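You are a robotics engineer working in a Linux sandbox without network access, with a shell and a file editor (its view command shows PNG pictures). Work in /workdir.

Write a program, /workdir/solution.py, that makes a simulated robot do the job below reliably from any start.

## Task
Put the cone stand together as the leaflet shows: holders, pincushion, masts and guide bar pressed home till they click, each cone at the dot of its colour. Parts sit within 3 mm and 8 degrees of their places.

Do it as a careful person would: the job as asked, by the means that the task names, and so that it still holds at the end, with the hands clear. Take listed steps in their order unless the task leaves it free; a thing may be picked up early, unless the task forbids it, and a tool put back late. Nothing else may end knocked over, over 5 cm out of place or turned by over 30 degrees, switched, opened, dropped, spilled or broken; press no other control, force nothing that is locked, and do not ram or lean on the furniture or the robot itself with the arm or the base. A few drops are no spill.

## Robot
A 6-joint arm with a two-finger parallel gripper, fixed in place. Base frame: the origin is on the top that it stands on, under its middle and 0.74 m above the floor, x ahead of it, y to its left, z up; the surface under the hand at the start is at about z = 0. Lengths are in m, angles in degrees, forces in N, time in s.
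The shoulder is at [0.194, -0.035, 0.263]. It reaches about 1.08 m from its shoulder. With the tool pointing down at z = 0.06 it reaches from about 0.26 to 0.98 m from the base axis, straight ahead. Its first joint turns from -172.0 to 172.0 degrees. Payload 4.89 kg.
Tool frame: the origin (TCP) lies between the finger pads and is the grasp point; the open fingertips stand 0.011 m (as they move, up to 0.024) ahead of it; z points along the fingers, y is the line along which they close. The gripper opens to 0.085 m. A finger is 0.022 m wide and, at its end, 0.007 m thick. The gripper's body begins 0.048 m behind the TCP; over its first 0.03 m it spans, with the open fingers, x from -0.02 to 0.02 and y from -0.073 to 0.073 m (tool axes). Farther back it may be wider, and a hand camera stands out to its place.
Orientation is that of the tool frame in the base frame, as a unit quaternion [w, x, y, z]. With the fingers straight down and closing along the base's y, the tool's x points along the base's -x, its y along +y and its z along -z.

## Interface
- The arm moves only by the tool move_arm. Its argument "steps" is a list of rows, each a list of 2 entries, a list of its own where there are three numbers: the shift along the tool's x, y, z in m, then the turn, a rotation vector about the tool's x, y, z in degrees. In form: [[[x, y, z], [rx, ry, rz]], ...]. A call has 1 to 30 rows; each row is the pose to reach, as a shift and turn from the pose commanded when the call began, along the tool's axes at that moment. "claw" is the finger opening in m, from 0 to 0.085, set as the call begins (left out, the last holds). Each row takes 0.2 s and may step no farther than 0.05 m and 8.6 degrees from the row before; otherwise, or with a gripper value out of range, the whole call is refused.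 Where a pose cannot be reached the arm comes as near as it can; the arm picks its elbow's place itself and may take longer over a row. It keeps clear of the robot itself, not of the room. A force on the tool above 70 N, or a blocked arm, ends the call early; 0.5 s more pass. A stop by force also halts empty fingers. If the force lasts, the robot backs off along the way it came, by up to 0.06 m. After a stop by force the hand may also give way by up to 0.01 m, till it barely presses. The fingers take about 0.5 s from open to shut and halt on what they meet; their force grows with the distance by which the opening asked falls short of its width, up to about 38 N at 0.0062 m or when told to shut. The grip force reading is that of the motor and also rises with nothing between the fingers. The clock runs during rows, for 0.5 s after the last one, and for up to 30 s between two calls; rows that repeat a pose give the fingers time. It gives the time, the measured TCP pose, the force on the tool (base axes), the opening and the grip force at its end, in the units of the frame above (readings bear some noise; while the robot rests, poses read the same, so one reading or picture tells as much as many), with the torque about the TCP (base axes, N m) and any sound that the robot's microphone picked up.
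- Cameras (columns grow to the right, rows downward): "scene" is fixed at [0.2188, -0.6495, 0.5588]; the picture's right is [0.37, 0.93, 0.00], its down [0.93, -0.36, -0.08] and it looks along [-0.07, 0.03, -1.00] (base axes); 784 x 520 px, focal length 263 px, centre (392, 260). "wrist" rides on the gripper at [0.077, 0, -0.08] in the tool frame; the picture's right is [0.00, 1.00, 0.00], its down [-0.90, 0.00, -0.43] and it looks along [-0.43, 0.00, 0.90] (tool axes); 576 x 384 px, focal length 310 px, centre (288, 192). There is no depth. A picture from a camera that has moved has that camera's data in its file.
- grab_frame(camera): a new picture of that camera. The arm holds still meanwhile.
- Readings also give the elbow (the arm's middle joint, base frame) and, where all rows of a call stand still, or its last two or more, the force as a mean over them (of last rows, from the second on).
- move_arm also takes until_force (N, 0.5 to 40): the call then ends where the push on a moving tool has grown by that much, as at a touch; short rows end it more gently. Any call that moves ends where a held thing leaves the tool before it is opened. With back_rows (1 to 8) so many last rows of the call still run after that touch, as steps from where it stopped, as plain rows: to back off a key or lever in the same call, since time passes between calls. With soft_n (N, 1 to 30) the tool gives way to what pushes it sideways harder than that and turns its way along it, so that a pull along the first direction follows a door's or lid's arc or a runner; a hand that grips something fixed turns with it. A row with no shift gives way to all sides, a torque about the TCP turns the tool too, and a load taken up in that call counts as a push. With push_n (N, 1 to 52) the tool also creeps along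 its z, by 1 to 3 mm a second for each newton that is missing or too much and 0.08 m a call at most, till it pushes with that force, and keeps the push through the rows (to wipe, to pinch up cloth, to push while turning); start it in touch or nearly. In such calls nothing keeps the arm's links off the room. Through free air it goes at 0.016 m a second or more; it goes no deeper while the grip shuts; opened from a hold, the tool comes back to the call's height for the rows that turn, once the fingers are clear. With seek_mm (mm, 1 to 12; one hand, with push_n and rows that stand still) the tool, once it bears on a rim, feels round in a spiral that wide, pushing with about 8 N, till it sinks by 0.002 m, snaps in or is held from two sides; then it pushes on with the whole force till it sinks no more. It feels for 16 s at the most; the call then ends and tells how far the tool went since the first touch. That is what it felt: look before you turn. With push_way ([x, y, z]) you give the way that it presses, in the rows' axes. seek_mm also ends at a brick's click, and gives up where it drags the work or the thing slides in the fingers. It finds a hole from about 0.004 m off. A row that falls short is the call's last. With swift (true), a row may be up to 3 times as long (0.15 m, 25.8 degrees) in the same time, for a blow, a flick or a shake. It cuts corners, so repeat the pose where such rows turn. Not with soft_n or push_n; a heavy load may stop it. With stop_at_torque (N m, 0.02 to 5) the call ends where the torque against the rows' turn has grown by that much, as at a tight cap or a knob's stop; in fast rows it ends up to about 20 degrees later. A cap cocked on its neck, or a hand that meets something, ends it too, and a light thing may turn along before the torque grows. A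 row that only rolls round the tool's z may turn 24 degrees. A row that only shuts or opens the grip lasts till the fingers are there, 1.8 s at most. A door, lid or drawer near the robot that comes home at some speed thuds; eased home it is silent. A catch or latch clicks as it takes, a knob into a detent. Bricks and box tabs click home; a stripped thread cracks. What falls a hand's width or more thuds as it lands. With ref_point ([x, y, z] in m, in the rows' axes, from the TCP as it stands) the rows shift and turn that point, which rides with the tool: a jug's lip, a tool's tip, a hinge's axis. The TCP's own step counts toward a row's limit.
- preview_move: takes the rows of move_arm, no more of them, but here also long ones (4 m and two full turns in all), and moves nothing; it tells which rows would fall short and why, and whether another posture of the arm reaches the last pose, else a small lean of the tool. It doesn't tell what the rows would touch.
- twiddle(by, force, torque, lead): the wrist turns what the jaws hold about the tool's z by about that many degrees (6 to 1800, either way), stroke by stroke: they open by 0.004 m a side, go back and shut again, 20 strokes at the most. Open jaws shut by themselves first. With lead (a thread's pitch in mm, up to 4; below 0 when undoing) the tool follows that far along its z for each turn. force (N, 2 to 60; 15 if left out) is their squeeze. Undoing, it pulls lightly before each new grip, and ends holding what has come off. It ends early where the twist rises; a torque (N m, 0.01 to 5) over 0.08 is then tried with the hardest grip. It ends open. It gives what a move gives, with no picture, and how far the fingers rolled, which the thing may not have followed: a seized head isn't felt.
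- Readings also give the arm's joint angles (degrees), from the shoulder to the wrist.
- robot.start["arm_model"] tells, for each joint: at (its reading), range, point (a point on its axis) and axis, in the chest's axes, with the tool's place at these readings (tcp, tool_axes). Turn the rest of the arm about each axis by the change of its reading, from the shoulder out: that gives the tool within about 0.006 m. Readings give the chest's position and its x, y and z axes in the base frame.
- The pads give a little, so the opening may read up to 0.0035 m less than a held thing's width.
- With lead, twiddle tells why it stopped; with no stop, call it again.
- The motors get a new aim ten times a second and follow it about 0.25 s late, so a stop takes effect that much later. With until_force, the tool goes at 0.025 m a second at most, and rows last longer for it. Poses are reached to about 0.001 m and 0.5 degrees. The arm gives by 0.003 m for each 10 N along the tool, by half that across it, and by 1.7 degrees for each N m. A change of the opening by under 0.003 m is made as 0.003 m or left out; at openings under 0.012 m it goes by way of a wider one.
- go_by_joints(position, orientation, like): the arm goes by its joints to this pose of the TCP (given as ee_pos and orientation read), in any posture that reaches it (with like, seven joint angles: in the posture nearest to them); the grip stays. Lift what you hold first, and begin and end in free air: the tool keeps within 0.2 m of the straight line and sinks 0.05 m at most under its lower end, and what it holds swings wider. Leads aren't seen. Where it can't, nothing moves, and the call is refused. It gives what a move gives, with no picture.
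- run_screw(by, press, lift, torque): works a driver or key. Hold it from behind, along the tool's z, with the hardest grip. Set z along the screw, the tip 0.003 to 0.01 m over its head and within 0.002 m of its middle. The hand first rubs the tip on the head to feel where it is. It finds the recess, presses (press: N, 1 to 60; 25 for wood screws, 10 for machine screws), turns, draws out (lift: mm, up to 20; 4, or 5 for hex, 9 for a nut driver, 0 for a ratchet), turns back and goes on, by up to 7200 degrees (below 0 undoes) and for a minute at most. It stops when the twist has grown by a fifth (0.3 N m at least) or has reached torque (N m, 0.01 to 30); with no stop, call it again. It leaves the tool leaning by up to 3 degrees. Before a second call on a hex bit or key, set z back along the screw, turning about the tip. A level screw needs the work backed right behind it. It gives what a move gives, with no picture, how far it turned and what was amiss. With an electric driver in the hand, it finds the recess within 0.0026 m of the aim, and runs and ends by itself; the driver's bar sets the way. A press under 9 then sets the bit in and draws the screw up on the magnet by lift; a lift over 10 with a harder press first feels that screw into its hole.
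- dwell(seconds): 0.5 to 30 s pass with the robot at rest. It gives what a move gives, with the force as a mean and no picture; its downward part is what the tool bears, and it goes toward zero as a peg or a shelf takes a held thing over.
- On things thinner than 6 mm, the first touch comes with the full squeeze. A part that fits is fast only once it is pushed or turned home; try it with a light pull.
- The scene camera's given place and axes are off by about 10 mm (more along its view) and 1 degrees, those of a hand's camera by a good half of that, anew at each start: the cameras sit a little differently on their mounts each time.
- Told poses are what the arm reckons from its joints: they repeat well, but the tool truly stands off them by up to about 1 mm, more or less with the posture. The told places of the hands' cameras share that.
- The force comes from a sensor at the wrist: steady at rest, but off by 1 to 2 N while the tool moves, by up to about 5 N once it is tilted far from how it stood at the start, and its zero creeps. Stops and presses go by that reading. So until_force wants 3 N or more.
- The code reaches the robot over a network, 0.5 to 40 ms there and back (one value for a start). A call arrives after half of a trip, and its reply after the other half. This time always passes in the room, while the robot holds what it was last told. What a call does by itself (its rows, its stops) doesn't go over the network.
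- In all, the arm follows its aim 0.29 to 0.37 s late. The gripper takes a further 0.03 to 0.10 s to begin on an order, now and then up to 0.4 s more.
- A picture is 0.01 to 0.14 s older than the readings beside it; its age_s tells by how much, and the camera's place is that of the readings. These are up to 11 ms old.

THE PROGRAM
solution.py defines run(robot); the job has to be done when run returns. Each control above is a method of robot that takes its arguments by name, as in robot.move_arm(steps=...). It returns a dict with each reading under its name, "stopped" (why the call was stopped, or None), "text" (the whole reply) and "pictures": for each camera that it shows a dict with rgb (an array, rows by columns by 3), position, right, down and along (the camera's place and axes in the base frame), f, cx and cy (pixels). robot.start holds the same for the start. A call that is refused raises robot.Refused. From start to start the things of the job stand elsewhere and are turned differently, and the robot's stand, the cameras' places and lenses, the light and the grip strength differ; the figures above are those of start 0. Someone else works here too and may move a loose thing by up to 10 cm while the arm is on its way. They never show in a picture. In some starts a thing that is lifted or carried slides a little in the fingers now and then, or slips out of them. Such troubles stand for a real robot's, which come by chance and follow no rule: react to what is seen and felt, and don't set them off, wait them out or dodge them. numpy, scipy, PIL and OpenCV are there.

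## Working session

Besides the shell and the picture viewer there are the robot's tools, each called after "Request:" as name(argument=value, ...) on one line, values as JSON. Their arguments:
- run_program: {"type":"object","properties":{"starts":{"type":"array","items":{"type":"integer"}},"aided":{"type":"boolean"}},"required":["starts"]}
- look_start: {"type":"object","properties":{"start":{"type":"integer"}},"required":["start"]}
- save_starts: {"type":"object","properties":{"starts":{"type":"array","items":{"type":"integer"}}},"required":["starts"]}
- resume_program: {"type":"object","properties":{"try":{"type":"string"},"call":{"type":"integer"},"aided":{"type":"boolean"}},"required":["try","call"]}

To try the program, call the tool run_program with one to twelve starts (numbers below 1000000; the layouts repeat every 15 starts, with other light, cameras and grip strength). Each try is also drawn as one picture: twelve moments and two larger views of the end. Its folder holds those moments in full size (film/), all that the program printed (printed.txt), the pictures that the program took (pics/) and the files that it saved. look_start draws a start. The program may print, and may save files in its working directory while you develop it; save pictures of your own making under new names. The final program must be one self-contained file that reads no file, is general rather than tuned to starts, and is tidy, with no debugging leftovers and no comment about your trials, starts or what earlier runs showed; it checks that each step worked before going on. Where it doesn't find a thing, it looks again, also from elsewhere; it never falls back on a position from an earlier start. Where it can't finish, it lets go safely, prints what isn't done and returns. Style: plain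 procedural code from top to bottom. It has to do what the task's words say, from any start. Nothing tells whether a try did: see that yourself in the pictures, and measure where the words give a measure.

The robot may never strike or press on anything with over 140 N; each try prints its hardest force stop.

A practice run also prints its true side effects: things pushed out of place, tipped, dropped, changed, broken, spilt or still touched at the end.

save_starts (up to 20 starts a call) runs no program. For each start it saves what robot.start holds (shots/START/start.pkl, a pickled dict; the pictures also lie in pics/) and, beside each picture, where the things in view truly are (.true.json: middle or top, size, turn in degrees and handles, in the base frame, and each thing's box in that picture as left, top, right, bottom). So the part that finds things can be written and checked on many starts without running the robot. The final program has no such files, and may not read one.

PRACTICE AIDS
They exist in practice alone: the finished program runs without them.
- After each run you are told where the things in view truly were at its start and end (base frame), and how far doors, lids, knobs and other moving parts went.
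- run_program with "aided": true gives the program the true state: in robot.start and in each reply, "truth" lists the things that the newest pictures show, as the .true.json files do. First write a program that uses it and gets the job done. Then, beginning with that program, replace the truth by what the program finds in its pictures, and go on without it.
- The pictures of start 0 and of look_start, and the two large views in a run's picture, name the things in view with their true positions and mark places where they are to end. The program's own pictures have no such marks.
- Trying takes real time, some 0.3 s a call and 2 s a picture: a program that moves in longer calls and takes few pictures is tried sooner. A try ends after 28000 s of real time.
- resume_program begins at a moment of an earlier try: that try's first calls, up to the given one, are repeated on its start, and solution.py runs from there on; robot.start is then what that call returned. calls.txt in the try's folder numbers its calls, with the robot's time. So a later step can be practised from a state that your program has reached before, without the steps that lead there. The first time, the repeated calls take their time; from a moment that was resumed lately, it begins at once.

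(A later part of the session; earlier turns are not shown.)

```bash
cd /workdir/runs/012_start2 && ls && wc -l log.txt && cut -c1-190 log.txt | head -150
```

```text
calls.txt
film
film.png
log.txt
pics
printed.txt
solution.py
states.pkl
377 log.txt
   0     0    survey ()
  34    79    measure_base -> at [ 0.313 -0.48   0.044] tilt 0 err [ 0.9 -0.4  1.7] tilt 0.0/0 yaw 0.3 marks 0.93 mount [7.0687 2.7021 2.3292]
  34    79  learn_table -> ('red', 'yellow', 'green', 'blue')
            leaflet      at [ 0.013 -0.481  0.133] tilt 63
            base         at [ 0.313 -0.48   0.044] tilt 0
            board        at [ 0.251 -0.199  0.01 ] tilt 0
            board        at [ 0.261 -0.766  0.005] tilt 0
            red cone     at [ 0.16  -0.718  0.057] tilt 0
            yellow cone  at [ 0.236 -0.814  0.058] tilt 0
            green cone   at [ 0.16  -0.814  0.057] tilt 0
            blue cone    at [ 0.233 -0.694  0.058] tilt 0
            pincushion   at [ 0.437 -0.211  0.02 ] tilt 0
            lower mast   at [ 0.23  -0.258  0.054] tilt 0
            upper mast   at [ 0.241 -0.138  0.047] tilt 0
            holder       at [ 0.355 -0.752  0.024] tilt 98
            holder       at [ 0.299 -0.832  0.03 ] tilt 0
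            holder       at [ 0.359 -0.82   0.023] tilt 99
            holder       at [ 0.298 -0.7    0.031] tilt 0
            guide bar    at [ 0.161 -0.192  0.023] tilt 0
  34    79  advance ==== holder (failures 0)
  39   114    study -> holder at [ 0.298 -0.832  0.031] tilt 0 err [ 0.3 -0.8 -0.5] tilt 0.0/0
  39   114    take holder tool tilt 0 at [ 0.  0. 12.] open 0.049 gap 18.8 q [-83.  67.  45. 112.  90.  87.]
  40   117      . {'claw': 0.049} [ 0.3114 -0.8105  0.1293] F [-0.1  0.   0.8] w 0.0493
  43   123      . {'until_force': 6} [ 0.2978 -0.8316  0.0436] F [0.  0.4 0.4] w 0.0493
  44   125      . {'claw': 0} [ 0.2978 -0.8316  0.0439] F [0.3 0.  0.2] w 0.0319
  45   126    put_in holder
  46   128        . {} [ 0.2981 -0.8314  0.1642] F [ 0.3  0.5 -0.5] w 0.0 stopped in row 7: the held thing left the tool
  46   128        TROUBLE in line_up the holder slipped out of the fingers
  46   128  free_hand 
  47   129  advance ==== holder (failures 0)
  48   130      . {'claw': 0.085} [ 0.2982 -0.8314  0.164 ] F [ 0.1  0.5 -0.1] w 0.0849
  54   142    study -> holder at [ 0.298 -0.7    0.03 ] tilt 0 err [ 0.2 -0.6 -0.6] tilt 0.0/0
  54   142    take holder tool tilt 0 at [ 0.  0. 12.] open 0.049 gap 13.6 q [-82.  50.  80. 130.  90. -54.]
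  55   146      . {'claw': 0.049} [ 0.2971 -0.7032  0.1326] F [0.3 0.4 0.2] w 0.0487
  58   151      . {'until_force': 6} [ 0.2982 -0.6995  0.0434] F [-0.2  0.3  0.5] w 0.0487
  59   152      . {'claw': 0} [ 0.2982 -0.6996  0.0435] F [ 0.  -0.3  0.8] w 0.0325
  60   154    put_in holder
  62   159        check_grip shift [ 0.3 -0.2 -0.5] turn [-0.1 -0.3 -0. ] support 0.35 at [ 0.379 -0.563  0.134] tilt 0 err [ 0.5 -0.4 -0.4] tilt 0.5/0
  62   159        base_stayed -> True at [ 0.313 -0.48   0.044] tilt 0 err [ 1.  -0.3  1.7] tilt 0.0/0 yaw 0.3 xy [ 312.9764 -480.257 ]
  63   161      line_up -> home [ 0.379  -0.5633  0.0564] tilt 0
  64   164      . {'until_force': 4} [ 0.3787 -0.5633  0.0846] F [-0.6 -0.8 -0.1] w 0.0325 stopped in row 10: touch
  65   165      . {'push_n': 10, 'push_way': [-0.005, 0.003, 1.0]} [ 0.3785 -0.5634  0.0794] F [-0.4  0.5  3.1] w 0.0325
  66   166      . {'push_n': np.int64(10), 'push_way': [-0.007, 0.004, 1.0]} [ 0.3787 -0.5634  0.0763] F [-1.   0.7  6.1] w 0.0325
  67   168      . {'push_n': np.int64(10), 'push_way': [-0.007, 0.004, 1.0]} [ 0.3788 -0.5632  0.0757] F [-3.6  0.5  9.4] w 0.0325
  68   169      . {'push_n': np.int64(17), 'push_way': [-0.009, 0.006, 1.0]} [ 0.3787 -0.5634  0.0745] F [-2.   3.9 15.3] w 0.0325
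  69   170      . {'push_n': np.int64(24), 'push_way': [-0.007, 0.004, 1.0]} [ 0.3786 -0.5632  0.0667] F [-3.3  1.1 10.1] w 0.0325
  70   171      . {'push_n': np.int64(24), 'push_way': [-0.007, 0.006, 1.0]} [ 0.3785 -0.5635  0.0573] F [-3.3  1.7 10.1] w 0.0325 heard: snap
  71   173      . {'claw': 0.0445} [ 0.3785 -0.5635  0.0572] F [0.2 1.1 0.5] w 0.045
  72   175    put_in -> done
  72   175  advance ==== holder (failures 0)
  73   176      . {'claw': 0.085} [ 0.3795 -0.5631  0.1236] F [ 0.1  0.5 -0.3] w 0.0849
  77   185    study -> holder at [ 0.356 -0.749  0.024] tilt 99 err [ 0.2 -0.1  0.6] tilt 99.1/99
  77   185    take holder tool tilt 1 at [-5.  0. 23.] open 0.049 gap 22.3 q [-78.  58.  63. 120.  91. 147.]
  78   189      . {'claw': 0.049} [ 0.3683 -0.7276  0.1218] F [-1.  -0.4  0.9] w 0.0487
  81   197      . {'until_force': 6} [ 0.3572 -0.7497  0.0415] F [0.6 0.4 0.6] w 0.0487
  82   199      . {'claw': 0} [ 0.3566 -0.7491  0.0419] F [-0.6 -0.2  0.5] w 0.0329
  83   200    put_down holder
  86   208      check_grip shift [-0.5 -0.1  0.4] turn [-0.2  1.6 -0.2] support 0.50 at [ 0.509 -0.351  0.054] tilt 100 err [ 0.3  0.5 -0.3] tilt 99.7/97
  88   212      . {'until_force': 3} [ 0.5111 -0.3487  0.0334] F [0.  0.5 1. ] w 0.0325 stopped in row 9: touch
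  89   214      . {'claw': 0.0485} [ 0.5111 -0.3487  0.0333] F [0.3 0.7 0.7] w 0.0493
  90   216    put_down -> at [ 0.51  -0.35   0.015] tilt 98
  90   216  advance ==== holder (failures 0)
  91   216      . {'claw': 0.085} [ 0.5132 -0.3448  0.1029] F [ 0.4  0.3 -0.1] w 0.0853
  95   223    study -> holder at [ 0.51  -0.351  0.015] tilt 101 err [0.8 0.2 1.2] tilt 100.8/99
  95   223    take holder tool tilt 1 at [-5.  0. 23.] open 0.049 gap 23.6 q [ -52.   36.  112.  148.   89. -112.]
  96   227      . {'claw': 0.049} [ 0.486  -0.3454  0.1138] F [0.8 0.8 0.8] w 0.0493
  99   235      . {'until_force': 6} [ 0.5095 -0.3507  0.0328] F [0.  0.7 0.1] w 0.0493
 100   236      . {'claw': 0} [ 0.5095 -0.3508  0.0328] F [0.3 1.  0.6] w 0.0325
 101   238    put_down holder
 103   240      check_grip shift [ 0.1 -0.2  1.5] turn [ 0.1  1.6 -0.1] support 0.52 at [ 0.51  -0.37   0.053] tilt 96 err [ 0.8  0.4 -0.1] tilt 96.2/95
 105   245      . {'until_force': 3} [ 0.5103 -0.3704  0.0331] F [-0.5  0.2  0.7] w 0.0325 stopped in row 9: touch
 106   246      . {'claw': 0.0485} [ 0.5103 -0.3704  0.0331] F [-0.4  0.2  0.3] w 0.0487
 107   248    put_down -> at [ 0.51  -0.371  0.014] tilt 98
 107   248  advance ==== holder (failures 0)
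 108   249      . {'claw': 0.085} [ 0.5101 -0.3704  0.1035] F [0.8 0.7 0. ] w 0.0849
 112   255    study -> holder at [ 0.51  -0.369  0.014] tilt 99 err [ 0.7 -0.5 -0.7] tilt 98.5/99
 112   255    take holder tool tilt 1 at [-5.  0. 23.] open 0.049 gap 21.5 q [-52.  37. 110. 147.  91.  98.]
 113   259      . {'claw': 0.049} [ 0.5005 -0.3481  0.1132] F [0.2 0.  1. ] w 0.0487
 116   266      . {'until_force': 6} [ 0.5102 -0.3696  0.0326] F [-0.5  0.3  0.8] w 0.0487
 117   268      . {'claw': 0} [ 0.5102 -0.3696  0.0326] F [-0.5  0.4  0.9] w 0.0325
 118   269    put_down holder
 120   270      check_grip shift [-0.1 -0.1  0.8] turn [-0.2  0.7 -0.3] support 0.49 at [ 0.509 -0.349  0.053] tilt 99 err [ 0.4 -0.4 -0.6] tilt 98.6/97
 122   274      . {'until_force': 3} [ 0.5112 -0.3498  0.0329] F [-0.1 -0.2  1.5] w 0.0325 stopped in row 8: touch
 123   275      . {'claw': 0.0485} [ 0.5112 -0.3498  0.0328] F [ 0.  -0.1  0.7] w 0.0487
 124   277    put_down -> at [ 0.51  -0.35   0.014] tilt 98
 124   277  advance ==== holder (failures 0)
 125   278      . {'claw': 0.085} [ 0.5141 -0.3486  0.1027] F [ 0.  -0.1  0.8] w 0.0853
 129   285    study -> holder at [ 0.511 -0.351  0.015] tilt 102 err [ 0.9 -0.5  0. ] tilt 101.6/99
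 129   285    take holder tool tilt 2 at [-5.  0. 23.] open 0.049 gap 23.0 q [-52.  36. 113. 149.  88. -82.]
 130   289      . {'claw': 0.049} [ 0.4938 -0.3321  0.1134] F [1.2 0.  0.9] w 0.0493
 133   297      . {'until_force': 6} [ 0.5111 -0.3509  0.0323] F [-0.1  0.2  0.8] w 0.0493
 134   299      . {'claw': 0} [ 0.5111 -0.351   0.0325] F [0.2 0.3 1.3] w 0.0329
 135   300    put_down holder
 137   301      check_grip shift [ 0.8 -0.1  1.2] turn [-0.1  1.6  0.1] support 0.53 at [ 0.51  -0.351  0.053] tilt 97 err [ 0.7  0.1 -0.6] tilt 96.6/95
 139   306      . {'until_force': 3} [ 0.5109 -0.3492  0.033 ] F [-0.8  1.1  1.8] w 0.0329 stopped in row 8: touch
 140   306      . {'claw': 0.0489} [ 0.5109 -0.3492  0.0329] F [-0.8  1.   1.1] w 0.0493
 141   308    put_down -> at [ 0.51  -0.35   0.014] tilt 98
 141   308  advance ==== holder (failures 0)
 142   310      . {'claw': 0.085} [ 0.5107 -0.3492  0.1028] F [ 0.7  0.8 -0.5] w 0.0853
 146   316    study -> holder at [ 0.511 -0.352  0.014] tilt 99 err [ 0.8 -0.9 -0.6] tilt 98.8/99
 146   316    take holder tool tilt 39 at [-5.  0. 19.] open 0.049 gap 5.7 q [-69.  39. 120. 154.  51. -98.]
 147   320      . {'claw': 0.049} [ 0.4995 -0.3279  0.1125] F [0.6 0.3 1. ] w 0.0493
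 150   329      . {'until_force': 6} [ 0.501  -0.3576  0.0282] F [ 0.9  1.2 -1.4] w 0.0493
 151   331      . {'claw': 0} [ 0.5009 -0.3577  0.0282] F [ 0.9  0.8 -1.1] w 0.0325
 152   332    put_down holder
 154   338      check_grip shift [-0.2 -0.   0.2] turn [0.3 0.8 0.1] support 0.55 at [ 0.51  -0.349  0.061] tilt 1 err [-0.3 -1.1 -0.8] tilt 0.9/1
 156   341      . {'until_force': 3} [ 0.518  -0.3368  0.0312] F [-0.2 -1.1  2.6] w 0.0325 stopped in row 8: touch
 157   342      . {'claw': 0.0485} [ 0.518  -0.3368  0.0312] F [-0.5 -1.2  2.3] w 0.048
 158   344    put_down -> at [ 0.51  -0.35   0.022] tilt 0
 158   344  advance ==== holder (failures 0)
 159   345      . {'claw': 0.085} [ 0.5478 -0.2851  0.0668] F [-0.4 -0.6  1.8] w 0.0853
 164   356    study -> holder at [ 0.51  -0.349  0.021] tilt 0 err [ 0.4 -0.2 -0.6] tilt 0.0/0
 164   356    take holder tool tilt 0 at [ 0.  0. 12.] open 0.049 gap 27.2 q [-51.  35. 113. 148.  90.  72.]
 165   359      . {'claw': 0.049} [ 0.5213 -0.3279  0.1208] F [0.3 0.  1.1] w 0.0493
 168   364      . {'until_force': 6} [ 0.5106 -0.3493  0.034 ] F [0.6 1.1 0.8] w 0.0493
 169   366      . {'claw': 0} [ 0.5106 -0.3494  0.0341] F [0.1 0.  1.1] w 0.0325
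 170   367    put_in holder
 172   373        check_grip shift [-0.3 -0.2 -0.1] turn [-0.2  0.5  0. ] support 0.42 at [ 0.325 -0.519  0.132] tilt 1 err [-0.3 -0.5 -1.3] tilt 0.8/0
 172   373        base_stayed -> True at [ 0.313 -0.48   0.044] tilt 0 err [ 0.7 -0.4  1.7] tilt 0.0/0 yaw 0.3 xy [ 312.6758 -480.3512]
 173   375      line_up -> home [ 0.3256 -0.5193  0.0568] tilt 1
 174   378      . {'until_force': 4} [ 0.3255 -0.5193  0.0835] F [-0.6  1.4  0.2] w 0.0325 stopped in row 11: touch
 175   379      . {'push_n': 10, 'push_way': [0.006, 0.008, 1.0]} [ 0.3253 -0.5195  0.0818] F [-0.4  2.7  7. ] w 0.0325
 176   380      . {'push_n': np.int64(17), 'push_way': [0.006, 0.008, 1.0]} [ 0.3253 -0.5194  0.0753] F [-0.5  3.7 10.3] w 0.0325
 177   382      . {'push_n': np.int64(17), 'push_way': [0.006, 0.008, 1.0]} [ 0.3253 -0.5194  0.0742] F [-0.9  5.6 16. ] w 0.0325
 178   383      . {'push_n': np.int64(24), 'push_way': [0.006, 0.008, 1.0]} [ 0.3254 -0.5195  0.0685] F [-0.8  4.4 10.5] w 0.0325
 179   384      . {'push_n': np.int64(24), 'push_way': [0.006, 0.008, 1.0]} [ 0.3253 -0.5193  0.0601] F [-1.   4.  10.6] w 0.0325
 180   386      . {'push_n': np.int64(24), 'push_way': [0.006, 0.008, 1.0]} [ 0.3252 -0.5191  0.056 ] F [-2.4  8.2 21.9] w 0.0325 heard: snap
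 181   387      . {'claw': 0.0445} [ 0.3252 -0.5191  0.0559] F [0.1 1.  1.4] w 0.0453
 182   389    put_in -> done
 182   389  advance ==== holder (failures 0)
 183   390      . {'claw': 0.085} [ 0.3262 -0.5192  0.1182] F [ 0.2  0.5 -0.2] w 0.0853
 187   400    study -> holder at [ 0.355 -0.817  0.024] tilt 98 err [ 0.3 -0.3 -0.4] tilt 98.1/99
 187   400    take holder tool tilt 38 at [-2.  0. 21.] open 0.049 gap 16.1 q [-70.  65.  63. 151. 122.  52.]
 188   404      . {'claw': 0.049} [ 0.3372 -0.8016  0.1221] F [0.4 1.3 1.2] w 0.0493
 191   411      . {'until_force': 6} [ 0.3636 -0.8075  0.0405] F [0.  0.5 1.5] w 0.0493
 192   413      . {'claw': 0} [ 0.3646 -0.8073  0.0445] F [0.9 2.9 9.3] w 0.0285
 193   415    put_down holder
 195   421      . {} [ 0.4506 -0.5447  0.199 ] F [-0.9  0.8 -0.5] w 0.0 stopped in row 14: the held thing left the tool
 195   421      TROUBLE in put_down the holder slipped out of the fingers
 195   421  free_hand 
 196   421  advance ==== holder (failures 1)
 197   423      . {'claw': 0.085} [ 0.4507 -0.5447  0.199 ] F [-0.4  0.9 -0.5] w 0.0853
 201   432    study -> holder at [ 0.298 -0.831  0.03 ] tilt 0 err [ 0.8 -1.1 -0.7] tilt 0.0/0
 201   432    take holder tool tilt 0 at [ 0.  0. 12.] open 0.049 gap 19.7 q [-83.  67.  45. 112.  90.  94.]
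 202   434      . {'claw': 0.049} [ 0.3011 -0.8281  0.133 ] F [ 0.6  0.7 -0.7] w 0.0493
 205   440      . {'until_force': 6} [ 0.2976 -0.8308  0.0432] F [0.6 2.  0.7] w 0.0493
 206   441      . {'claw': 0} [ 0.2976 -0.8309  0.0435] F [0.4 1.  0.7] w 0.0325
 207   442    put_in holder
 209   449        check_grip shift [ 0.2 -0.2 -0.3] turn [-0.4 -0.1 -0. ] support 0.32 at [ 0.272 -0.475  0.132] tilt 1 err [ 0.7 -0.5 -0.4] tilt 0.6/1
 209   449        base_stayed -> True at [ 0.313 -0.48   0.044] tilt 0 err [ 1.  -0.3  1.7] tilt 0.0/0 yaw 0.3 xy [ 312.9557 -480.2724]
```

View /workdir/runs/012_start2/film.png

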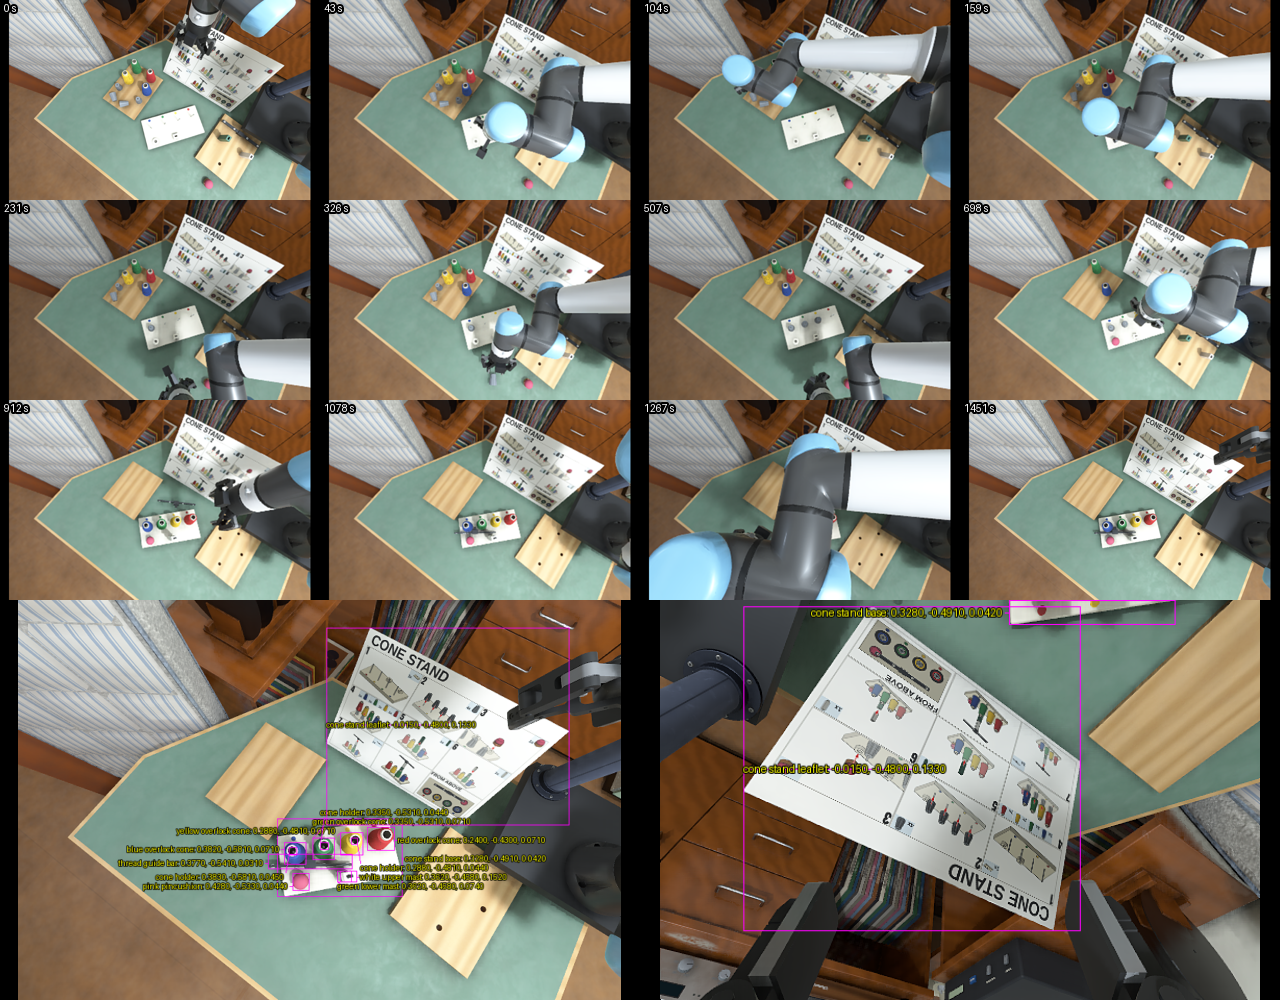

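```bash
cd /workdir/runs/012_start2 && sed -n '151,377p' log.txt | grep -v -E "\{'claw': 0.085\}" | sed -E "s/np.int64//; s/, 'push_way': [^}]*//; s/ +/ /g" | cut -c1-170
```

```text
 210 451 line_up -> home [ 0.2721 -0.4755 0.0566] tilt 0
 211 454 . {'until_force': 4} [ 0.2719 -0.4755 0.0827] F [0.2 1.7 1.3] w 0.0325 stopped in row 11: touch
 212 455 . {'push_n': 10} [ 0.2716 -0.4754 0.0816] F [0.3 2.6 3.7] w 0.0325
 213 456 . {'push_n': (17)} [ 0.2718 -0.4753 0.0752] F [-0.5 4. 11.1] w 0.0325
 214 457 . {'push_n': (17)} [ 0.2717 -0.4753 0.0744] F [-0.9 5.4 15.7] w 0.0325
 215 458 . {'push_n': (24)} [ 0.2718 -0.4753 0.0673] F [-0.5 4.1 10.2] w 0.0325
 216 460 . {'push_n': (24)} [ 0.2717 -0.4752 0.0589] F [-0.3 4.5 9.6] w 0.0325
 217 461 . {'push_n': (24)} [ 0.2721 -0.4753 0.0565] F [-0.9 8.8 21.3] w 0.0325 heard: snap
 218 462 . {'claw': 0.0445} [ 0.2722 -0.4752 0.0564] F [0.6 1.5 0.2] w 0.045
 219 464 put_in -> done
 219 464 advance ==== holder (failures 1)
 219 464 survey (array([ 0.4506, -0.5447, 0. ]), 0.16, 4)
 230 487 study -> holder at [ 0.428 -0.722 0.015] tilt 100 err [ 0.4 -0.7 -0.3] tilt 99.7/99
 230 487 take holder tool tilt 0 at [-2. 0. 22.] open 0.049 gap 12.1 q [-72. 59. 63. 122. 90. 22.]
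 231 490 . {'claw': 0.049} [ 0.4259 -0.7203 0.1163] F [-0.2 0.5 -0.3] w 0.0487
 234 496 . {'until_force': 6} [ 0.4287 -0.7213 0.0354] F [0.7 0.8 0.5] w 0.0487
 235 498 . {'claw': 0} [ 0.4287 -0.7214 0.0356] F [0.7 0.9 0.8] w 0.0332
 236 499 put_down holder
 239 507 check_grip shift [-0.4 -0.2 -0. ] turn [-0. -0.7 -0.1] support 0.49 at [ 0.51 -0.351 0.054] tilt 97 err [ 0.5 -0.1 -1. ] tilt 97.4/97
 241 511 . {'until_force': 3} [ 0.5101 -0.3491 0.0358] F [0.6 0.8 0.8] w 0.0332 stopped in row 9: touch
 242 512 . {'claw': 0.0492} [ 0.5101 -0.3491 0.0357] F [0.7 0.9 0.5] w 0.0493
 243 514 put_down -> at [ 0.51 -0.35 0.015] tilt 98
 243 514 advance ==== holder (failures 1)
 248 521 study -> holder at [ 0.512 -0.35 0.015] tilt 102 err [ 0.8 -0.2 0.3] tilt 101.5/99
 248 521 take holder tool tilt 42 at [-2. 0. 21.] open 0.049 gap 13.7 q [ -61. 48. 86. 97. 70. -156.]
 249 526 . {'claw': 0.049} [ 0.4855 -0.3572 0.1134] F [ 0.2 1.6 -0.2] w 0.0493
 252 533 . {'until_force': 6} [ 0.5112 -0.3641 0.0312] F [-0.7 0.3 -1.5] w 0.0493
 253 535 . {'claw': 0} [ 0.5111 -0.3648 0.0322] F [-1.4 0.8 1.5] w 0.0295
 254 536 put_down holder
 257 548 check_grip shift [ 0.8 -0.1 0.3] turn [-0.3 -0.5 -0.1] support 0.36 at [ 0.509 -0.07 0.063] tilt 0 err [ 1.1 -1.5 0.7] tilt 0.4/3
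 259 552 . {'until_force': 3} [ 0.5197 -0.0867 0.0332] F [-2.4 -0.4 -0.6] w 0.0291 stopped in row 8: touch
 260 553 . {'claw': 0.0451} [ 0.5197 -0.0867 0.0332] F [-2.5 -0.2 -0.6] w 0.045
 261 555 put_down -> at [ 0.51 -0.07 0.023] tilt 0
 261 555 advance ==== holder (failures 1)
 267 566 study -> holder at [ 0.509 -0.068 0.021] tilt 0 err [ 0.8 0.1 -1.1] tilt 0.0/0
 267 566 take holder tool tilt 0 at [ 0. 0. 12.] open 0.049 gap 26.3 q [ -26. 27. 132. 159. 90. -155.]
 268 569 . {'claw': 0.049} [ 0.5278 -0.0881 0.1229] F [-0.7 1.1 0.2] w 0.0487
 271 574 . {'until_force': 6} [ 0.5092 -0.0678 0.0336] F [-0.6 0.6 0.8] w 0.0487
 272 575 . {'claw': 0} [ 0.5092 -0.0678 0.0343] F [-0.1 1.1 0.5] w 0.0319
 273 576 put_in holder
 276 585 check_grip shift [-0.4 -0.2 0.2] turn [ 0. 0.2 -0. ] support 0.55 at [ 0.22 -0.431 0.133] tilt 0 err [ 0.7 0.4 -1.2] tilt 0.5/0
 276 585 base_stayed -> True at [ 0.313 -0.48 0.044] tilt 0 err [ 0.8 -0.5 1.7] tilt 0.0/0 yaw 0.3 xy [ 312.7992 -480.479 ]
 277 586 line_up -> home [ 0.2186 -0.4316 0.0571] tilt 0
 278 589 . {'until_force': 4} [ 0.2189 -0.4312 0.0841] F [0.4 1.2 1. ] w 0.0319 stopped in row 11: touch
 279 590 . {'push_n': 10} [ 0.2188 -0.4313 0.082 ] F [0.2 3.2 8.2] w 0.0319
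 280 591 . {'push_n': (10)} [ 0.2188 -0.4314 0.0818] F [0. 3.2 8.8] w 0.0319
 281 592 . {'push_n': (17)} [ 0.2189 -0.4313 0.0755] F [-0.8 3.4 9.1] w 0.0319
 282 594 . {'push_n': (17)} [ 0.2189 -0.4314 0.0748] F [-0.3 5.2 15.1] w 0.0319
 283 595 . {'push_n': (24)} [ 0.2187 -0.4315 0.0694] F [-0.4 3.4 11.1] w 0.0319
 284 596 . {'push_n': (24)} [ 0.2189 -0.4313 0.0618] F [-1. 3.6 11.1] w 0.0319
 285 597 . {'push_n': (24)} [ 0.2188 -0.4311 0.0565] F [-0.8 5.7 16. ] w 0.0319 heard: snap
 286 599 . {'claw': 0.0439} [ 0.2188 -0.431 0.0565] F [0. 2. 0.6] w 0.0437
 287 601 put_in -> done
 287 601 advance ==== pincushion (failures 0)
 292 611 study -> pincushion at [ 0.437 -0.212 0.02 ] tilt 0 err [ 0.9 -0.6 -1. ] tilt 0.0/0
 292 611 take pincushion tool tilt 0 at [ 0. 0. 10.] open 0.054 gap 44.3 q [-47. 24. 135. 159. 90. -54.]
 293 614 . {'claw': 0.054} [ 0.4131 -0.2182 0.1189] F [ 0.5 0.9 -0.7] w 0.0542
 296 619 . {'until_force': 6} [ 0.4373 -0.2121 0.0426] F [-0.2 1.3 0.5] w 0.0542
 297 621 . {'claw': 0} [ 0.4374 -0.2121 0.0428] F [-0.3 1.9 3.9] w 0.0375
 298 622 put_in pincushion
 300 629 check_grip shift [ 1.3 -0. -0.5] turn [ 0.6 -1.7 -0. ] support 0.63 at [ 0.416 -0.51 0.08 ] tilt 2 err [ 0.2 -0.8 0.8] tilt 1.5/2
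 300 629 base_stayed -> True at [ 0.313 -0.481 0.044] tilt 0 err [ 0.9 -0.6 1.7] tilt 0.0/0 yaw 0.4 xy [ 312.9235 -480.5943]
 301 631 line_up -> home [ 0.4198 -0.5112 0.0638] tilt 2
 302 632 . {'until_force': 4} [ 0.4193 -0.5114 0.073 ] F [0.1 2. 0.2] w 0.0375 stopped in row 4: touch
 303 634 . {'push_n': 8, 'seek_mm': 5} [ 0.4186 -0.5112 0.066 ] F [0. 1.8 0.4] w 0.0375 the tool went since the first touch: [-0.0007, 0.0, -0.0009] heard: snap stopped i
 304 635 . {'claw': 0.0495} [ 0.4186 -0.5112 0.066 ] F [-0.1 1.8 -0.2] w 0.0496
 305 637 put_in -> done
 305 637 advance ==== red cone (failures 0)
 310 646 study -> red cone at [ 0.16 -0.718 0.058] tilt 0 err [-0.1 -0.8 -0.1] tilt 0.0/0
 310 646 take red cone tool tilt 0 at [ 0. 0. 48.] open 0.063 gap 27.4 q [-93. 45. 82. 128. 90. 35.]
 311 649 . {'claw': 0.063} [ 0.1718 -0.6957 0.1567] F [-0.1 0.6 0.7] w 0.0632
 314 654 . {'until_force': 6} [ 0.1599 -0.7182 0.078 ] F [0.3 1.3 0.5] w 0.0632
 315 656 . {'claw': 0} [ 0.1599 -0.7181 0.0783] F [0.3 1.2 1. ] w 0.0437
 316 657 put_in red cone
 318 663 check_grip shift [ 0.3 -0.3 0.7] turn [-0.3 -0.2 0. ] support 0.61 at [ 0.22 -0.431 0.159] tilt 1 err [-0. -0.2 -1. ] tilt 0.6/0
 318 663 base_stayed -> True at [ 0.313 -0.48 0.044] tilt 0 err [ 0.9 -0.4 1.7] tilt 0.0/0 yaw 0.4 xy [ 312.8523 -480.4069]
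 319 665 line_up -> home [ 0.2193 -0.4318 0.0917] tilt 0
 320 668 . {'until_force': 4} [ 0.2191 -0.4316 0.0914] F [0.1 1.5 0.3] w 0.0437
 321 669 . {'claw': 0.0557} [ 0.2191 -0.4316 0.0913] F [-0.3 1.5 0.7] w 0.0555
 323 671 in_place -> red cone True support 0.83 at [ 0.219 -0.431 0.071] tilt 0 err [ 0.1 -0.3 -0.3] tilt 0.0/0
 323 671 put_in -> done
 323 671 advance ==== yellow cone (failures 0)
 328 680 study -> yellow cone at [ 0.235 -0.814 0.058] tilt 0 err [-0.1 -0.8 0.1] tilt 0.0/0
 328 680 take yellow cone tool tilt 0 at [ 0. 0. 48.] open 0.063 gap 38.4 q [-87. 59. 55. 114. 90. -74.]
 329 682 . {'claw': 0.063} [ 0.2123 -0.8046 0.1571] F [0.4 2.3 0.5] w 0.0632
 332 688 . {'until_force': 6} [ 0.2347 -0.8139 0.0783] F [0.4 2.1 0.1] w 0.0632
 333 690 . {'claw': 0} [ 0.2347 -0.8139 0.0784] F [0.7 2. 0. ] w 0.0437
 334 691 put_in yellow cone
 337 698 check_grip shift [ 0. -0.3 0.5] turn [-0. 0.2 -0. ] support 0.45 at [ 0.273 -0.476 0.159] tilt 0 err [-0. -0.8 -0.4] tilt 0.1/0
 337 698 base_stayed -> True at [ 0.313 -0.48 0.044] tilt 0 err [ 0.7 -0.5 1.7] tilt 0.0/0 yaw 0.4 xy [ 312.729 -480.4652]
 338 701 line_up -> home [ 0.2721 -0.4751 0.0915] tilt 0
 339 704 . {'until_force': 4} [ 0.2718 -0.4757 0.0924] F [0.6 1.5 0.6] w 0.0437
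 340 705 . {'claw': 0.0557} [ 0.2718 -0.4757 0.0924] F [0. 1. 0.5] w 0.0564
 342 707 in_place -> yellow cone True support 0.60 at [ 0.272 -0.475 0.071] tilt 0 err [ 1.1 -0.4 -0.3] tilt 0.0/0
 342 707 put_in -> done
 342 707 advance ==== green cone (failures 0)
 347 716 study -> green cone at [ 0.16 -0.814 0.058] tilt 0 err [-0.1 -0.8 0.2] tilt 0.0/0
 347 716 take green cone tool tilt 0 at [ 0. 0. 48.] open 0.063 gap 42.7 q [-92. 57. 59. 116. 90. 7.]
 348 718 . {'claw': 0.063} [ 0.1619 -0.7891 0.1573] F [-0.3 1.3 -0.2] w 0.0632
 351 723 . {'until_force': 6} [ 0.1603 -0.8139 0.0783] F [-0.1 2.4 0.2] w 0.0632
 352 725 . {'claw': 0} [ 0.1603 -0.814 0.0786] F [0.3 2.4 0.1] w 0.0431
 353 726 put_in green cone
 356 734 check_grip shift [ 0.1 -0.2 0.8] turn [-0.2 -0.2 0. ] support 0.58 at [ 0.325 -0.52 0.159] tilt 0 err [ 0.6 -1.1 -0.2] tilt 0.3/0
 356 734 base_stayed -> True at [ 0.313 -0.481 0.044] tilt 0 err [ 1. -0.6 1.7] tilt 0.0/0 yaw 0.4 xy [ 312.9605 -480.5663]
 357 736 line_up -> home [ 0.3258 -0.5196 0.0919] tilt 0
 358 739 . {'until_force': 4} [ 0.3259 -0.5194 0.0919] F [-1.4 1.3 0.8] w 0.0431
 359 740 . {'claw': 0.0551} [ 0.3259 -0.5194 0.0918] F [-0.6 1.4 0.9] w 0.0552
 361 742 in_place -> green cone True support 0.75 at [ 0.325 -0.52 0.071] tilt 0 err [ 0.5 -0.5 -0.3] tilt 0.0/0
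 361 742 put_in -> done
 361 742 advance ==== blue cone (failures 0)
 366 750 study -> blue cone at [ 0.233 -0.694 0.058] tilt 0 err [ 0.2 -1. -0.4] tilt 0.0/0
 366 750 take blue cone tool tilt 0 at [ 0. 0. 48.] open 0.063 gap 61.9 q [-87. 44. 84. 129. 90. -65.]
 367 752 . {'claw': 0.063} [ 0.2091 -0.6859 0.1562] F [0.3 0.9 0.3] w 0.0632
 370 757 . {'until_force': 6} [ 0.2333 -0.6939 0.0773] F [-0.5 2. 1.2] w 0.0632
 371 759 . {'claw': 0} [ 0.2333 -0.6939 0.0777] F [-0.3 1.7 0.3] w 0.0437
 372 760 put_in blue cone
 374 765 check_grip shift [-0.2 -0.3 0.2] turn [-0.1 0.3 0. ] support 0.48 at [ 0.379 -0.564 0.16 ] tilt 0 err [ 1.2 -0.4 -0.9] tilt 0.5/0
 374 765 base_stayed -> True at [ 0.313 -0.48 0.044] tilt 0 err [ 0.6 -0.4 1.7] tilt 0.0/0 yaw 0.4 xy [ 312.5605 -480.3516]
 375 768 line_up -> home [ 0.378 -0.5629 0.0912] tilt 0
 376 771 . {'until_force': 4} [ 0.3779 -0.5629 0.0913] F [ 0.7 0.9 -0.4] w 0.0437
 377 772 . {'claw': 0.0557} [ 0.3779 -0.5629 0.0913] F [ 0.7 1. -0.2] w 0.0564
 379 774 in_place -> blue cone True support 0.85 at [ 0.378 -0.563 0.071] tilt 0 err [ 0.3 -0.3 -0.3] tilt 0.0/0
 379 774 put_in -> done
 379 774 advance ==== lower mast (failures 0)
 385 786 study -> lower mast at [ 0.23 -0.258 0.054] tilt 0 err [-0.2 -0.6 -0.6] tilt 0.0/0 yaw -0.1
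 385 786 take lower mast tool tilt 0 at [ 0. 0. 55.] open 0.034 gap 51.5 q [-82. -0. 153. 153. 90. 103.]
 386 790 . {'claw': 0.034} [ 0.253 -0.2496 0.1538] F [-0.7 1.3 0.8] w 0.0341
 389 796 . {'until_force': 6} [ 0.2303 -0.2581 0.0974] F [-0.3 1.6 0.9] w 0.0341
 390 797 . {'claw': 0} [ 0.2303 -0.2581 0.0973] F [0.1 2. 0.6] w 0.018
 391 798 put_in lower mast
 393 804 check_grip shift [-0.3 -0.3 -0.6] turn [-0. -0. -0.1] support 0.67 at [ 0.342 -0.444 0.114] tilt 0 err [ 0.3 -0.8 -0.6] tilt 0.3/0 yaw 0.5
 393 804 base_stayed -> True at [ 0.313 -0.481 0.044] tilt 0 err [ 0.8 -0.5 1.7] tilt 0.0/0 yaw 0.4 xy [ 312.8295 -480.5275]
 394 806 line_up -> home [ 0.3435 -0.4439 0.1163] tilt 0
 395 808 . {'until_force': 4} [ 0.3435 -0.4438 0.1177] F [-0.3 1.9 1.1] w 0.018 stopped in row 4: touch
 396 809 . {'push_n': 10} [ 0.3436 -0.4442 0.1175] F [-1.1 3.5 10.7] w 0.018
 397 810 . {'push_n': (17)} [ 0.3438 -0.4445 0.1173] F [-1.7 5.1 15.7] w 0.018
 398 811 . {'push_n': (24)} [ 0.3438 -0.4435 0.1166] F [-2.3 6.7 21.8] w 0.018 heard: snap
 399 813 . {'claw': 0.03} [ 0.3437 -0.4434 0.1165] F [-0.4 1.5 0.5] w 0.0301
 400 815 put_in -> done
 400 815 advance ==== upper mast (failures 0)
 406 827 study -> upper mast at [ 0.24 -0.138 0.047] tilt 0 err [ 0.4 0.2 -0.7] tilt 0.0/0 yaw -0.0
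 406 827 take upper mast tool tilt 20 at [-3. 0. 41.] open 0.031 gap 48.6 q [-55. 1. 154. 142. 105. -48.]
 407 831 . {'claw': 0.031} [ 0.2507 -0.1643 0.1448] F [-1. 1.5 -0.7] w 0.0313
 410 838 . {'until_force': 6} [ 0.2451 -0.1383 0.0822] F [-1.1 1.3 0.8] w 0.0313
 411 838 . {'claw': 0} [ 0.2451 -0.1383 0.0823] F [-0.4 1.3 1.2] w 0.0149
 412 840 put_in upper mast
 414 845 check_grip shift [ 0.6 -0.1 0. ] turn [-0.3 -0.3 -0.1] support 0.46 at [ 0.344 -0.444 0.19 ] tilt 1 err [-0.3 0.4 -0.4] tilt 0.7/0 yaw 0.5
 414 845 base_stayed -> True at [ 0.313 -0.48 0.044] tilt 0 err [ 0.8 -0.2 1.7] tilt 0.0/0 yaw 0.4 xy [ 312.7659 -480.1822]
 415 847 line_up -> home [ 0.3479 -0.4466 0.186 ] tilt 20
 416 849 . {'until_force': 4} [ 0.348 -0.4466 0.1874] F [-1.1 1.3 0.4] w 0.0149 stopped in row 5: touch
 417 850 . {'push_n': 10} [ 0.3481 -0.447 0.1872] F [-2.1 2.9 10. ] w 0.0149
 418 851 . {'push_n': (17)} [ 0.3476 -0.4467 0.1864] F [-3.4 2.7 14.1] w 0.0149 heard: snap
 419 852 . {'claw': 0.0269} [ 0.3475 -0.4465 0.1864] F [-1.3 0.5 -0.4] w 0.0267
 420 854 put_in -> done
 420 854 advance ==== guide bar (failures 0)
 426 867 study -> guide bar at [ 0.16 -0.191 0.023] tilt 0 err [ 0.2 -0.4 -0.9] tilt 0.0/0 yaw 0.0
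 426 867 take guide bar tool tilt 10 at [68. 0. 10.] open 0.030 gap 16.2 q [-98. 10. 153. 153. 91. -3.]
 427 872 . {'claw': 0.0305} [ 0.1929 -0.2364 0.1612] F [-0.7 2.3 -0.1] w 0.0304
 430 882 . {'until_force': 6} [ 0.154 -0.2639 0.0521] F [-0.6 1.4 -0.5] w 0.0304
 431 883 . {'claw': 0} [ 0.154 -0.2638 0.052 ] F [0.1 1.5 0.3] w 0.0139
 432 884 put_down guide bar
 434 895 check_grip shift [ 0.4 -0. 3. ] turn [-0.1 -2.4 0.2] support 0.58 at [ 0.245 -0.454 0.149] tilt 2 err [ 0.3 -0.7 0.3] tilt 2.3/3 yaw 0.3
 436 898 . {'until_force': 3} [ 0.1885 -0.4059 0.1531] F [0.5 0.8 0.7] w 0.0139 stopped in row 3: touch
 437 898 . {'claw': 0.0299} [ 0.1887 -0.4057 0.153 ] F [0.2 1.4 0. ] w 0.0295 heard: thud
 438 900 put_down -> at [ 0.246 -0.453 0.125] tilt 0
 438 900 advance ==== guide bar (failures 0)
 444 912 TROUBLE in study the guide bar has been moved
 444 912 free_hand 
 444 912 advance ==== guide bar (failures 1)
 448 923 study -> guide bar at [ 0.204 -0.526 0.008] tilt 87 err [-0.3 -1.1 -1.1] tilt 86.8/90 yaw 0.4
 448 923 take guide bar tool tilt 11 at [-69. 2. 15.] open 0.021 gap 7.8 q [-88. 39. 113. 162. 89. -25.]
 449 928 . {'claw': 0.0215} [ 0.162 -0.5639 0.1467] F [ 0.7 1.6 -0.6] w 0.0217
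 452 936 . {'until_force': 6} [ 0.2263 -0.5879 0.0301] F [0.5 1.5 1.6] w 0.0217
 453 937 . {'claw': 0} [ 0.2264 -0.5879 0.0301] F [0.9 1.7 1.7] w 0.0059
 454 938 put_down guide bar
 457 950 check_grip shift [0. 0. 0.] turn [ 0. -0. -0.] support 0.12 at [ 0.352 -0.542 0.151] tilt 0 err [-0.3 -0.8 0. ] tilt 0.4/1 yaw -1.9
 459 953 . {'until_force': 3} [ 0.2878 -0.517 0.1358] F [-0.3 -0.9 -3.1] w 0.0059 stopped in row 3: touch
 460 954 . {'claw': 0.0219} [ 0.2875 -0.5163 0.1358] F [ 1. -0.2 -2.2] w 0.022
 461 956 put_down -> at [ 0.352 -0.542 0.126] tilt 0
 461 956 advance ==== guide bar (failures 1)
 467 970 survey (array([ 0.352 , -0.5419, 0.1257]), 0.16, 4)
 476 991 survey (array([ 0.352 , -0.5419, 0.1257]), 0.3, 4)
 484 1012 survey (None, 1.3, 10)
 505 1059 survey (None, 1.3, 10)
 526 1103 TROUBLE in study the guide bar cannot be found
 526 1103 free_hand 
 526 1103 advance ==== guide bar (failures 2)
 526 1103 survey (array([ 0.352 , -0.5419, 0.1257]), 0.16, 4)
 534 1124 survey (array([ 0.352 , -0.5419, 0.1257]), 0.3, 4)
 542 1144 survey (None, 1.3, 10)
 563 1192 survey (None, 1.3, 10)
 583 1233 TROUBLE in study the guide bar cannot be found
 583 1233 free_hand 
 583 1233 advance ==== guide bar (failures 3)
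 583 1233 survey (array([ 0.352 , -0.5419, 0.1257]), 0.16, 4)
 590 1258 survey (array([ 0.352 , -0.5419, 0.1257]), 0.3, 4)
 598 1278 survey (None, 1.3, 10)
 618 1323 survey (None, 1.3, 10)
 638 1369 TROUBLE in study the guide bar cannot be found
 638 1369 free_hand 
 638 1369 advance ==== guide bar (failures 4)
 638 1369 survey (array([ 0.352 , -0.5419, 0.1257]), 0.16, 4)
 647 1390 survey (array([ 0.352 , -0.5419, 0.1257]), 0.3, 4)
 660 1430 study -> guide bar at [ 0.074 -0.423 0.016] tilt 180 err [-303. 117.6 -14.5] tilt 179.5/90 yaw -35.0
 660 1430 TROUBLE in advance there is no way to grip the guide bar
 660 1430 free_hand 
 660 1430 advance ==== guide bar (failures 5)
 664 1436 study -> guide bar at [ 0.075 -0.422 0.017] tilt 179 err [-302.2 118.9 -13.5] tilt 179.1/90 yaw -35.3
 664 1436 TROUBLE in advance there is no way to grip the guide bar
 664 1436 free_hand 
 664 1436 advance ==== guide bar (failures 6)
 668 1445 study -> guide bar at [ 0.075 -0.421 0.018] tilt 179 err [-301.6 120.1 -12.5] tilt 178.6/90 yaw -35.4
 668 1445 TROUBLE in advance there is no way to grip the guide bar
 668 1445 free_hand 
```

```bash
cd /workdir/dev; ls -la; wc -l m*.py dbg.py; cat build.sh; ls /workdir /workdir/runs
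```

```text
total 236
drwxr-xr-x 2 agent agent  4096 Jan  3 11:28 .
drwxr-xr-x 9 agent agent  4096 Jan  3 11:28 ..
-rw-r--r-- 1 agent agent  3008 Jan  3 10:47 ba.py
-rwxr-xr-x 1 agent agent   270 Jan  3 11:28 build.sh
-rw-r--r-- 1 agent agent   678 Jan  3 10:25 crops.py
-rw-r--r-- 1 agent agent  4847 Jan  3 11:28 dbg.py
-rw-r--r-- 1 agent agent  1229 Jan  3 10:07 e1.py
-rw-r--r-- 1 agent agent  1344 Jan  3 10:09 e2.py
-rw-r--r-- 1 agent agent  1200 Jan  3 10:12 e3.py
-rw-r--r-- 1 agent agent  3763 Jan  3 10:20 e4.py
-rw-r--r-- 1 agent agent  3970 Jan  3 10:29 e5.py
-rw-r--r-- 1 agent agent  2479 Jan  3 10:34 e6.py
-rw-r--r-- 1 agent agent  5141 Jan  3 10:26 label.py
-rw-r--r-- 1 agent agent  4214 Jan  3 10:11 lib0.py
-rw-r--r-- 1 agent agent  2420 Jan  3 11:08 m1_geom.py
-rw-r--r-- 1 agent agent  7033 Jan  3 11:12 m2_shapes.py
-rw-r--r-- 1 agent agent 12395 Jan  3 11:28 m3_arm.py
-rw-r--r-- 1 agent agent 18648 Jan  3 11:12 m4_vision.py
-rw-r--r-- 1 agent agent 10239 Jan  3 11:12 m5_look.py
-rw-r--r-- 1 agent agent  7336 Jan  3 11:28 m6_plan.py
-rw-r--r-- 1 agent agent  6777 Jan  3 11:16 m7_handle.py
-rw-r--r-- 1 agent agent  3917 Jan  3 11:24 m8_job.py
-rw-r--r-- 1 agent agent  2030 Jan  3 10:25 meas.py
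-rw-r--r-- 1 agent agent   447 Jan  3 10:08 mont.py
-rw-r--r-- 1 agent agent  4806 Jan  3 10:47 old_m2.py
-rw-r--r-- 1 agent agent  8682 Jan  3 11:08 old_m3.py
-rw-r--r-- 1 agent agent  4343 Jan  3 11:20 p1.py
-rw-r--r-- 1 agent agent  1283 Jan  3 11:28 p2.py
-rw-r--r-- 1 agent agent   446 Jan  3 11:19 p3.py
-rw-r--r-- 1 agent agent  1379 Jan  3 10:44 sc.py
-rw-r--r-- 1 agent agent  1363 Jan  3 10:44 sc2.py
-rw-r--r-- 1 agent agent   593 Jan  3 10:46 t0.py
-rw-r--r-- 1 agent agent  1269 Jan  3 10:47 t1.py
-rw-r--r-- 1 agent agent   704 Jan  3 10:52 t2.py
-rw-r--r-- 1 agent agent   999 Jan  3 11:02 t3.py
-rw-r--r-- 1 agent agent  3299 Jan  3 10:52 t4.py
-rw-r--r-- 1 agent agent  1010 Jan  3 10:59 t5.py
-rw-r--r-- 1 agent agent   965 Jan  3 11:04 t6.py
-rw-r--r-- 1 agent agent  3994 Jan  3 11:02 vt.py
-rw-r--r-- 1 agent agent  2038 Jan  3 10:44 vz.py
   85 m1_geom.py
  135 m2_shapes.py
  244 m3_arm.py
  344 m4_vision.py
  216 m5_look.py
  122 m6_plan.py
  166 m7_handle.py
  100 m8_job.py
   30 meas.py
    9 mont.py
   76 dbg.py
 1527 total
#!/bin/bash
cd /workdir/dev
cat m[1-8]_*.py > /workdir/final.py
if [ "$1" = final ]; then cp /workdir/final.py /workdir/solution.py; else cat /workdir/final.py dbg.py $1 > /workdir/solution.py; fi
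python3 -m py_compile /workdir/solution.py && wc -l /workdir/solution.py
/workdir:
__pycache__
dev
final.py
pics
runs
shots
solution.py
start0
tmp

/workdir/runs:
002_start1
003_start0
004_start0
005_start1
006_start1
007_start0
007_start1
007_start14
008_start0
008_start1
008_start12
008_start13
008_start14
008_start3
008_start6
008_start7
009_start0
010_start0
011_start0
012_start2
```

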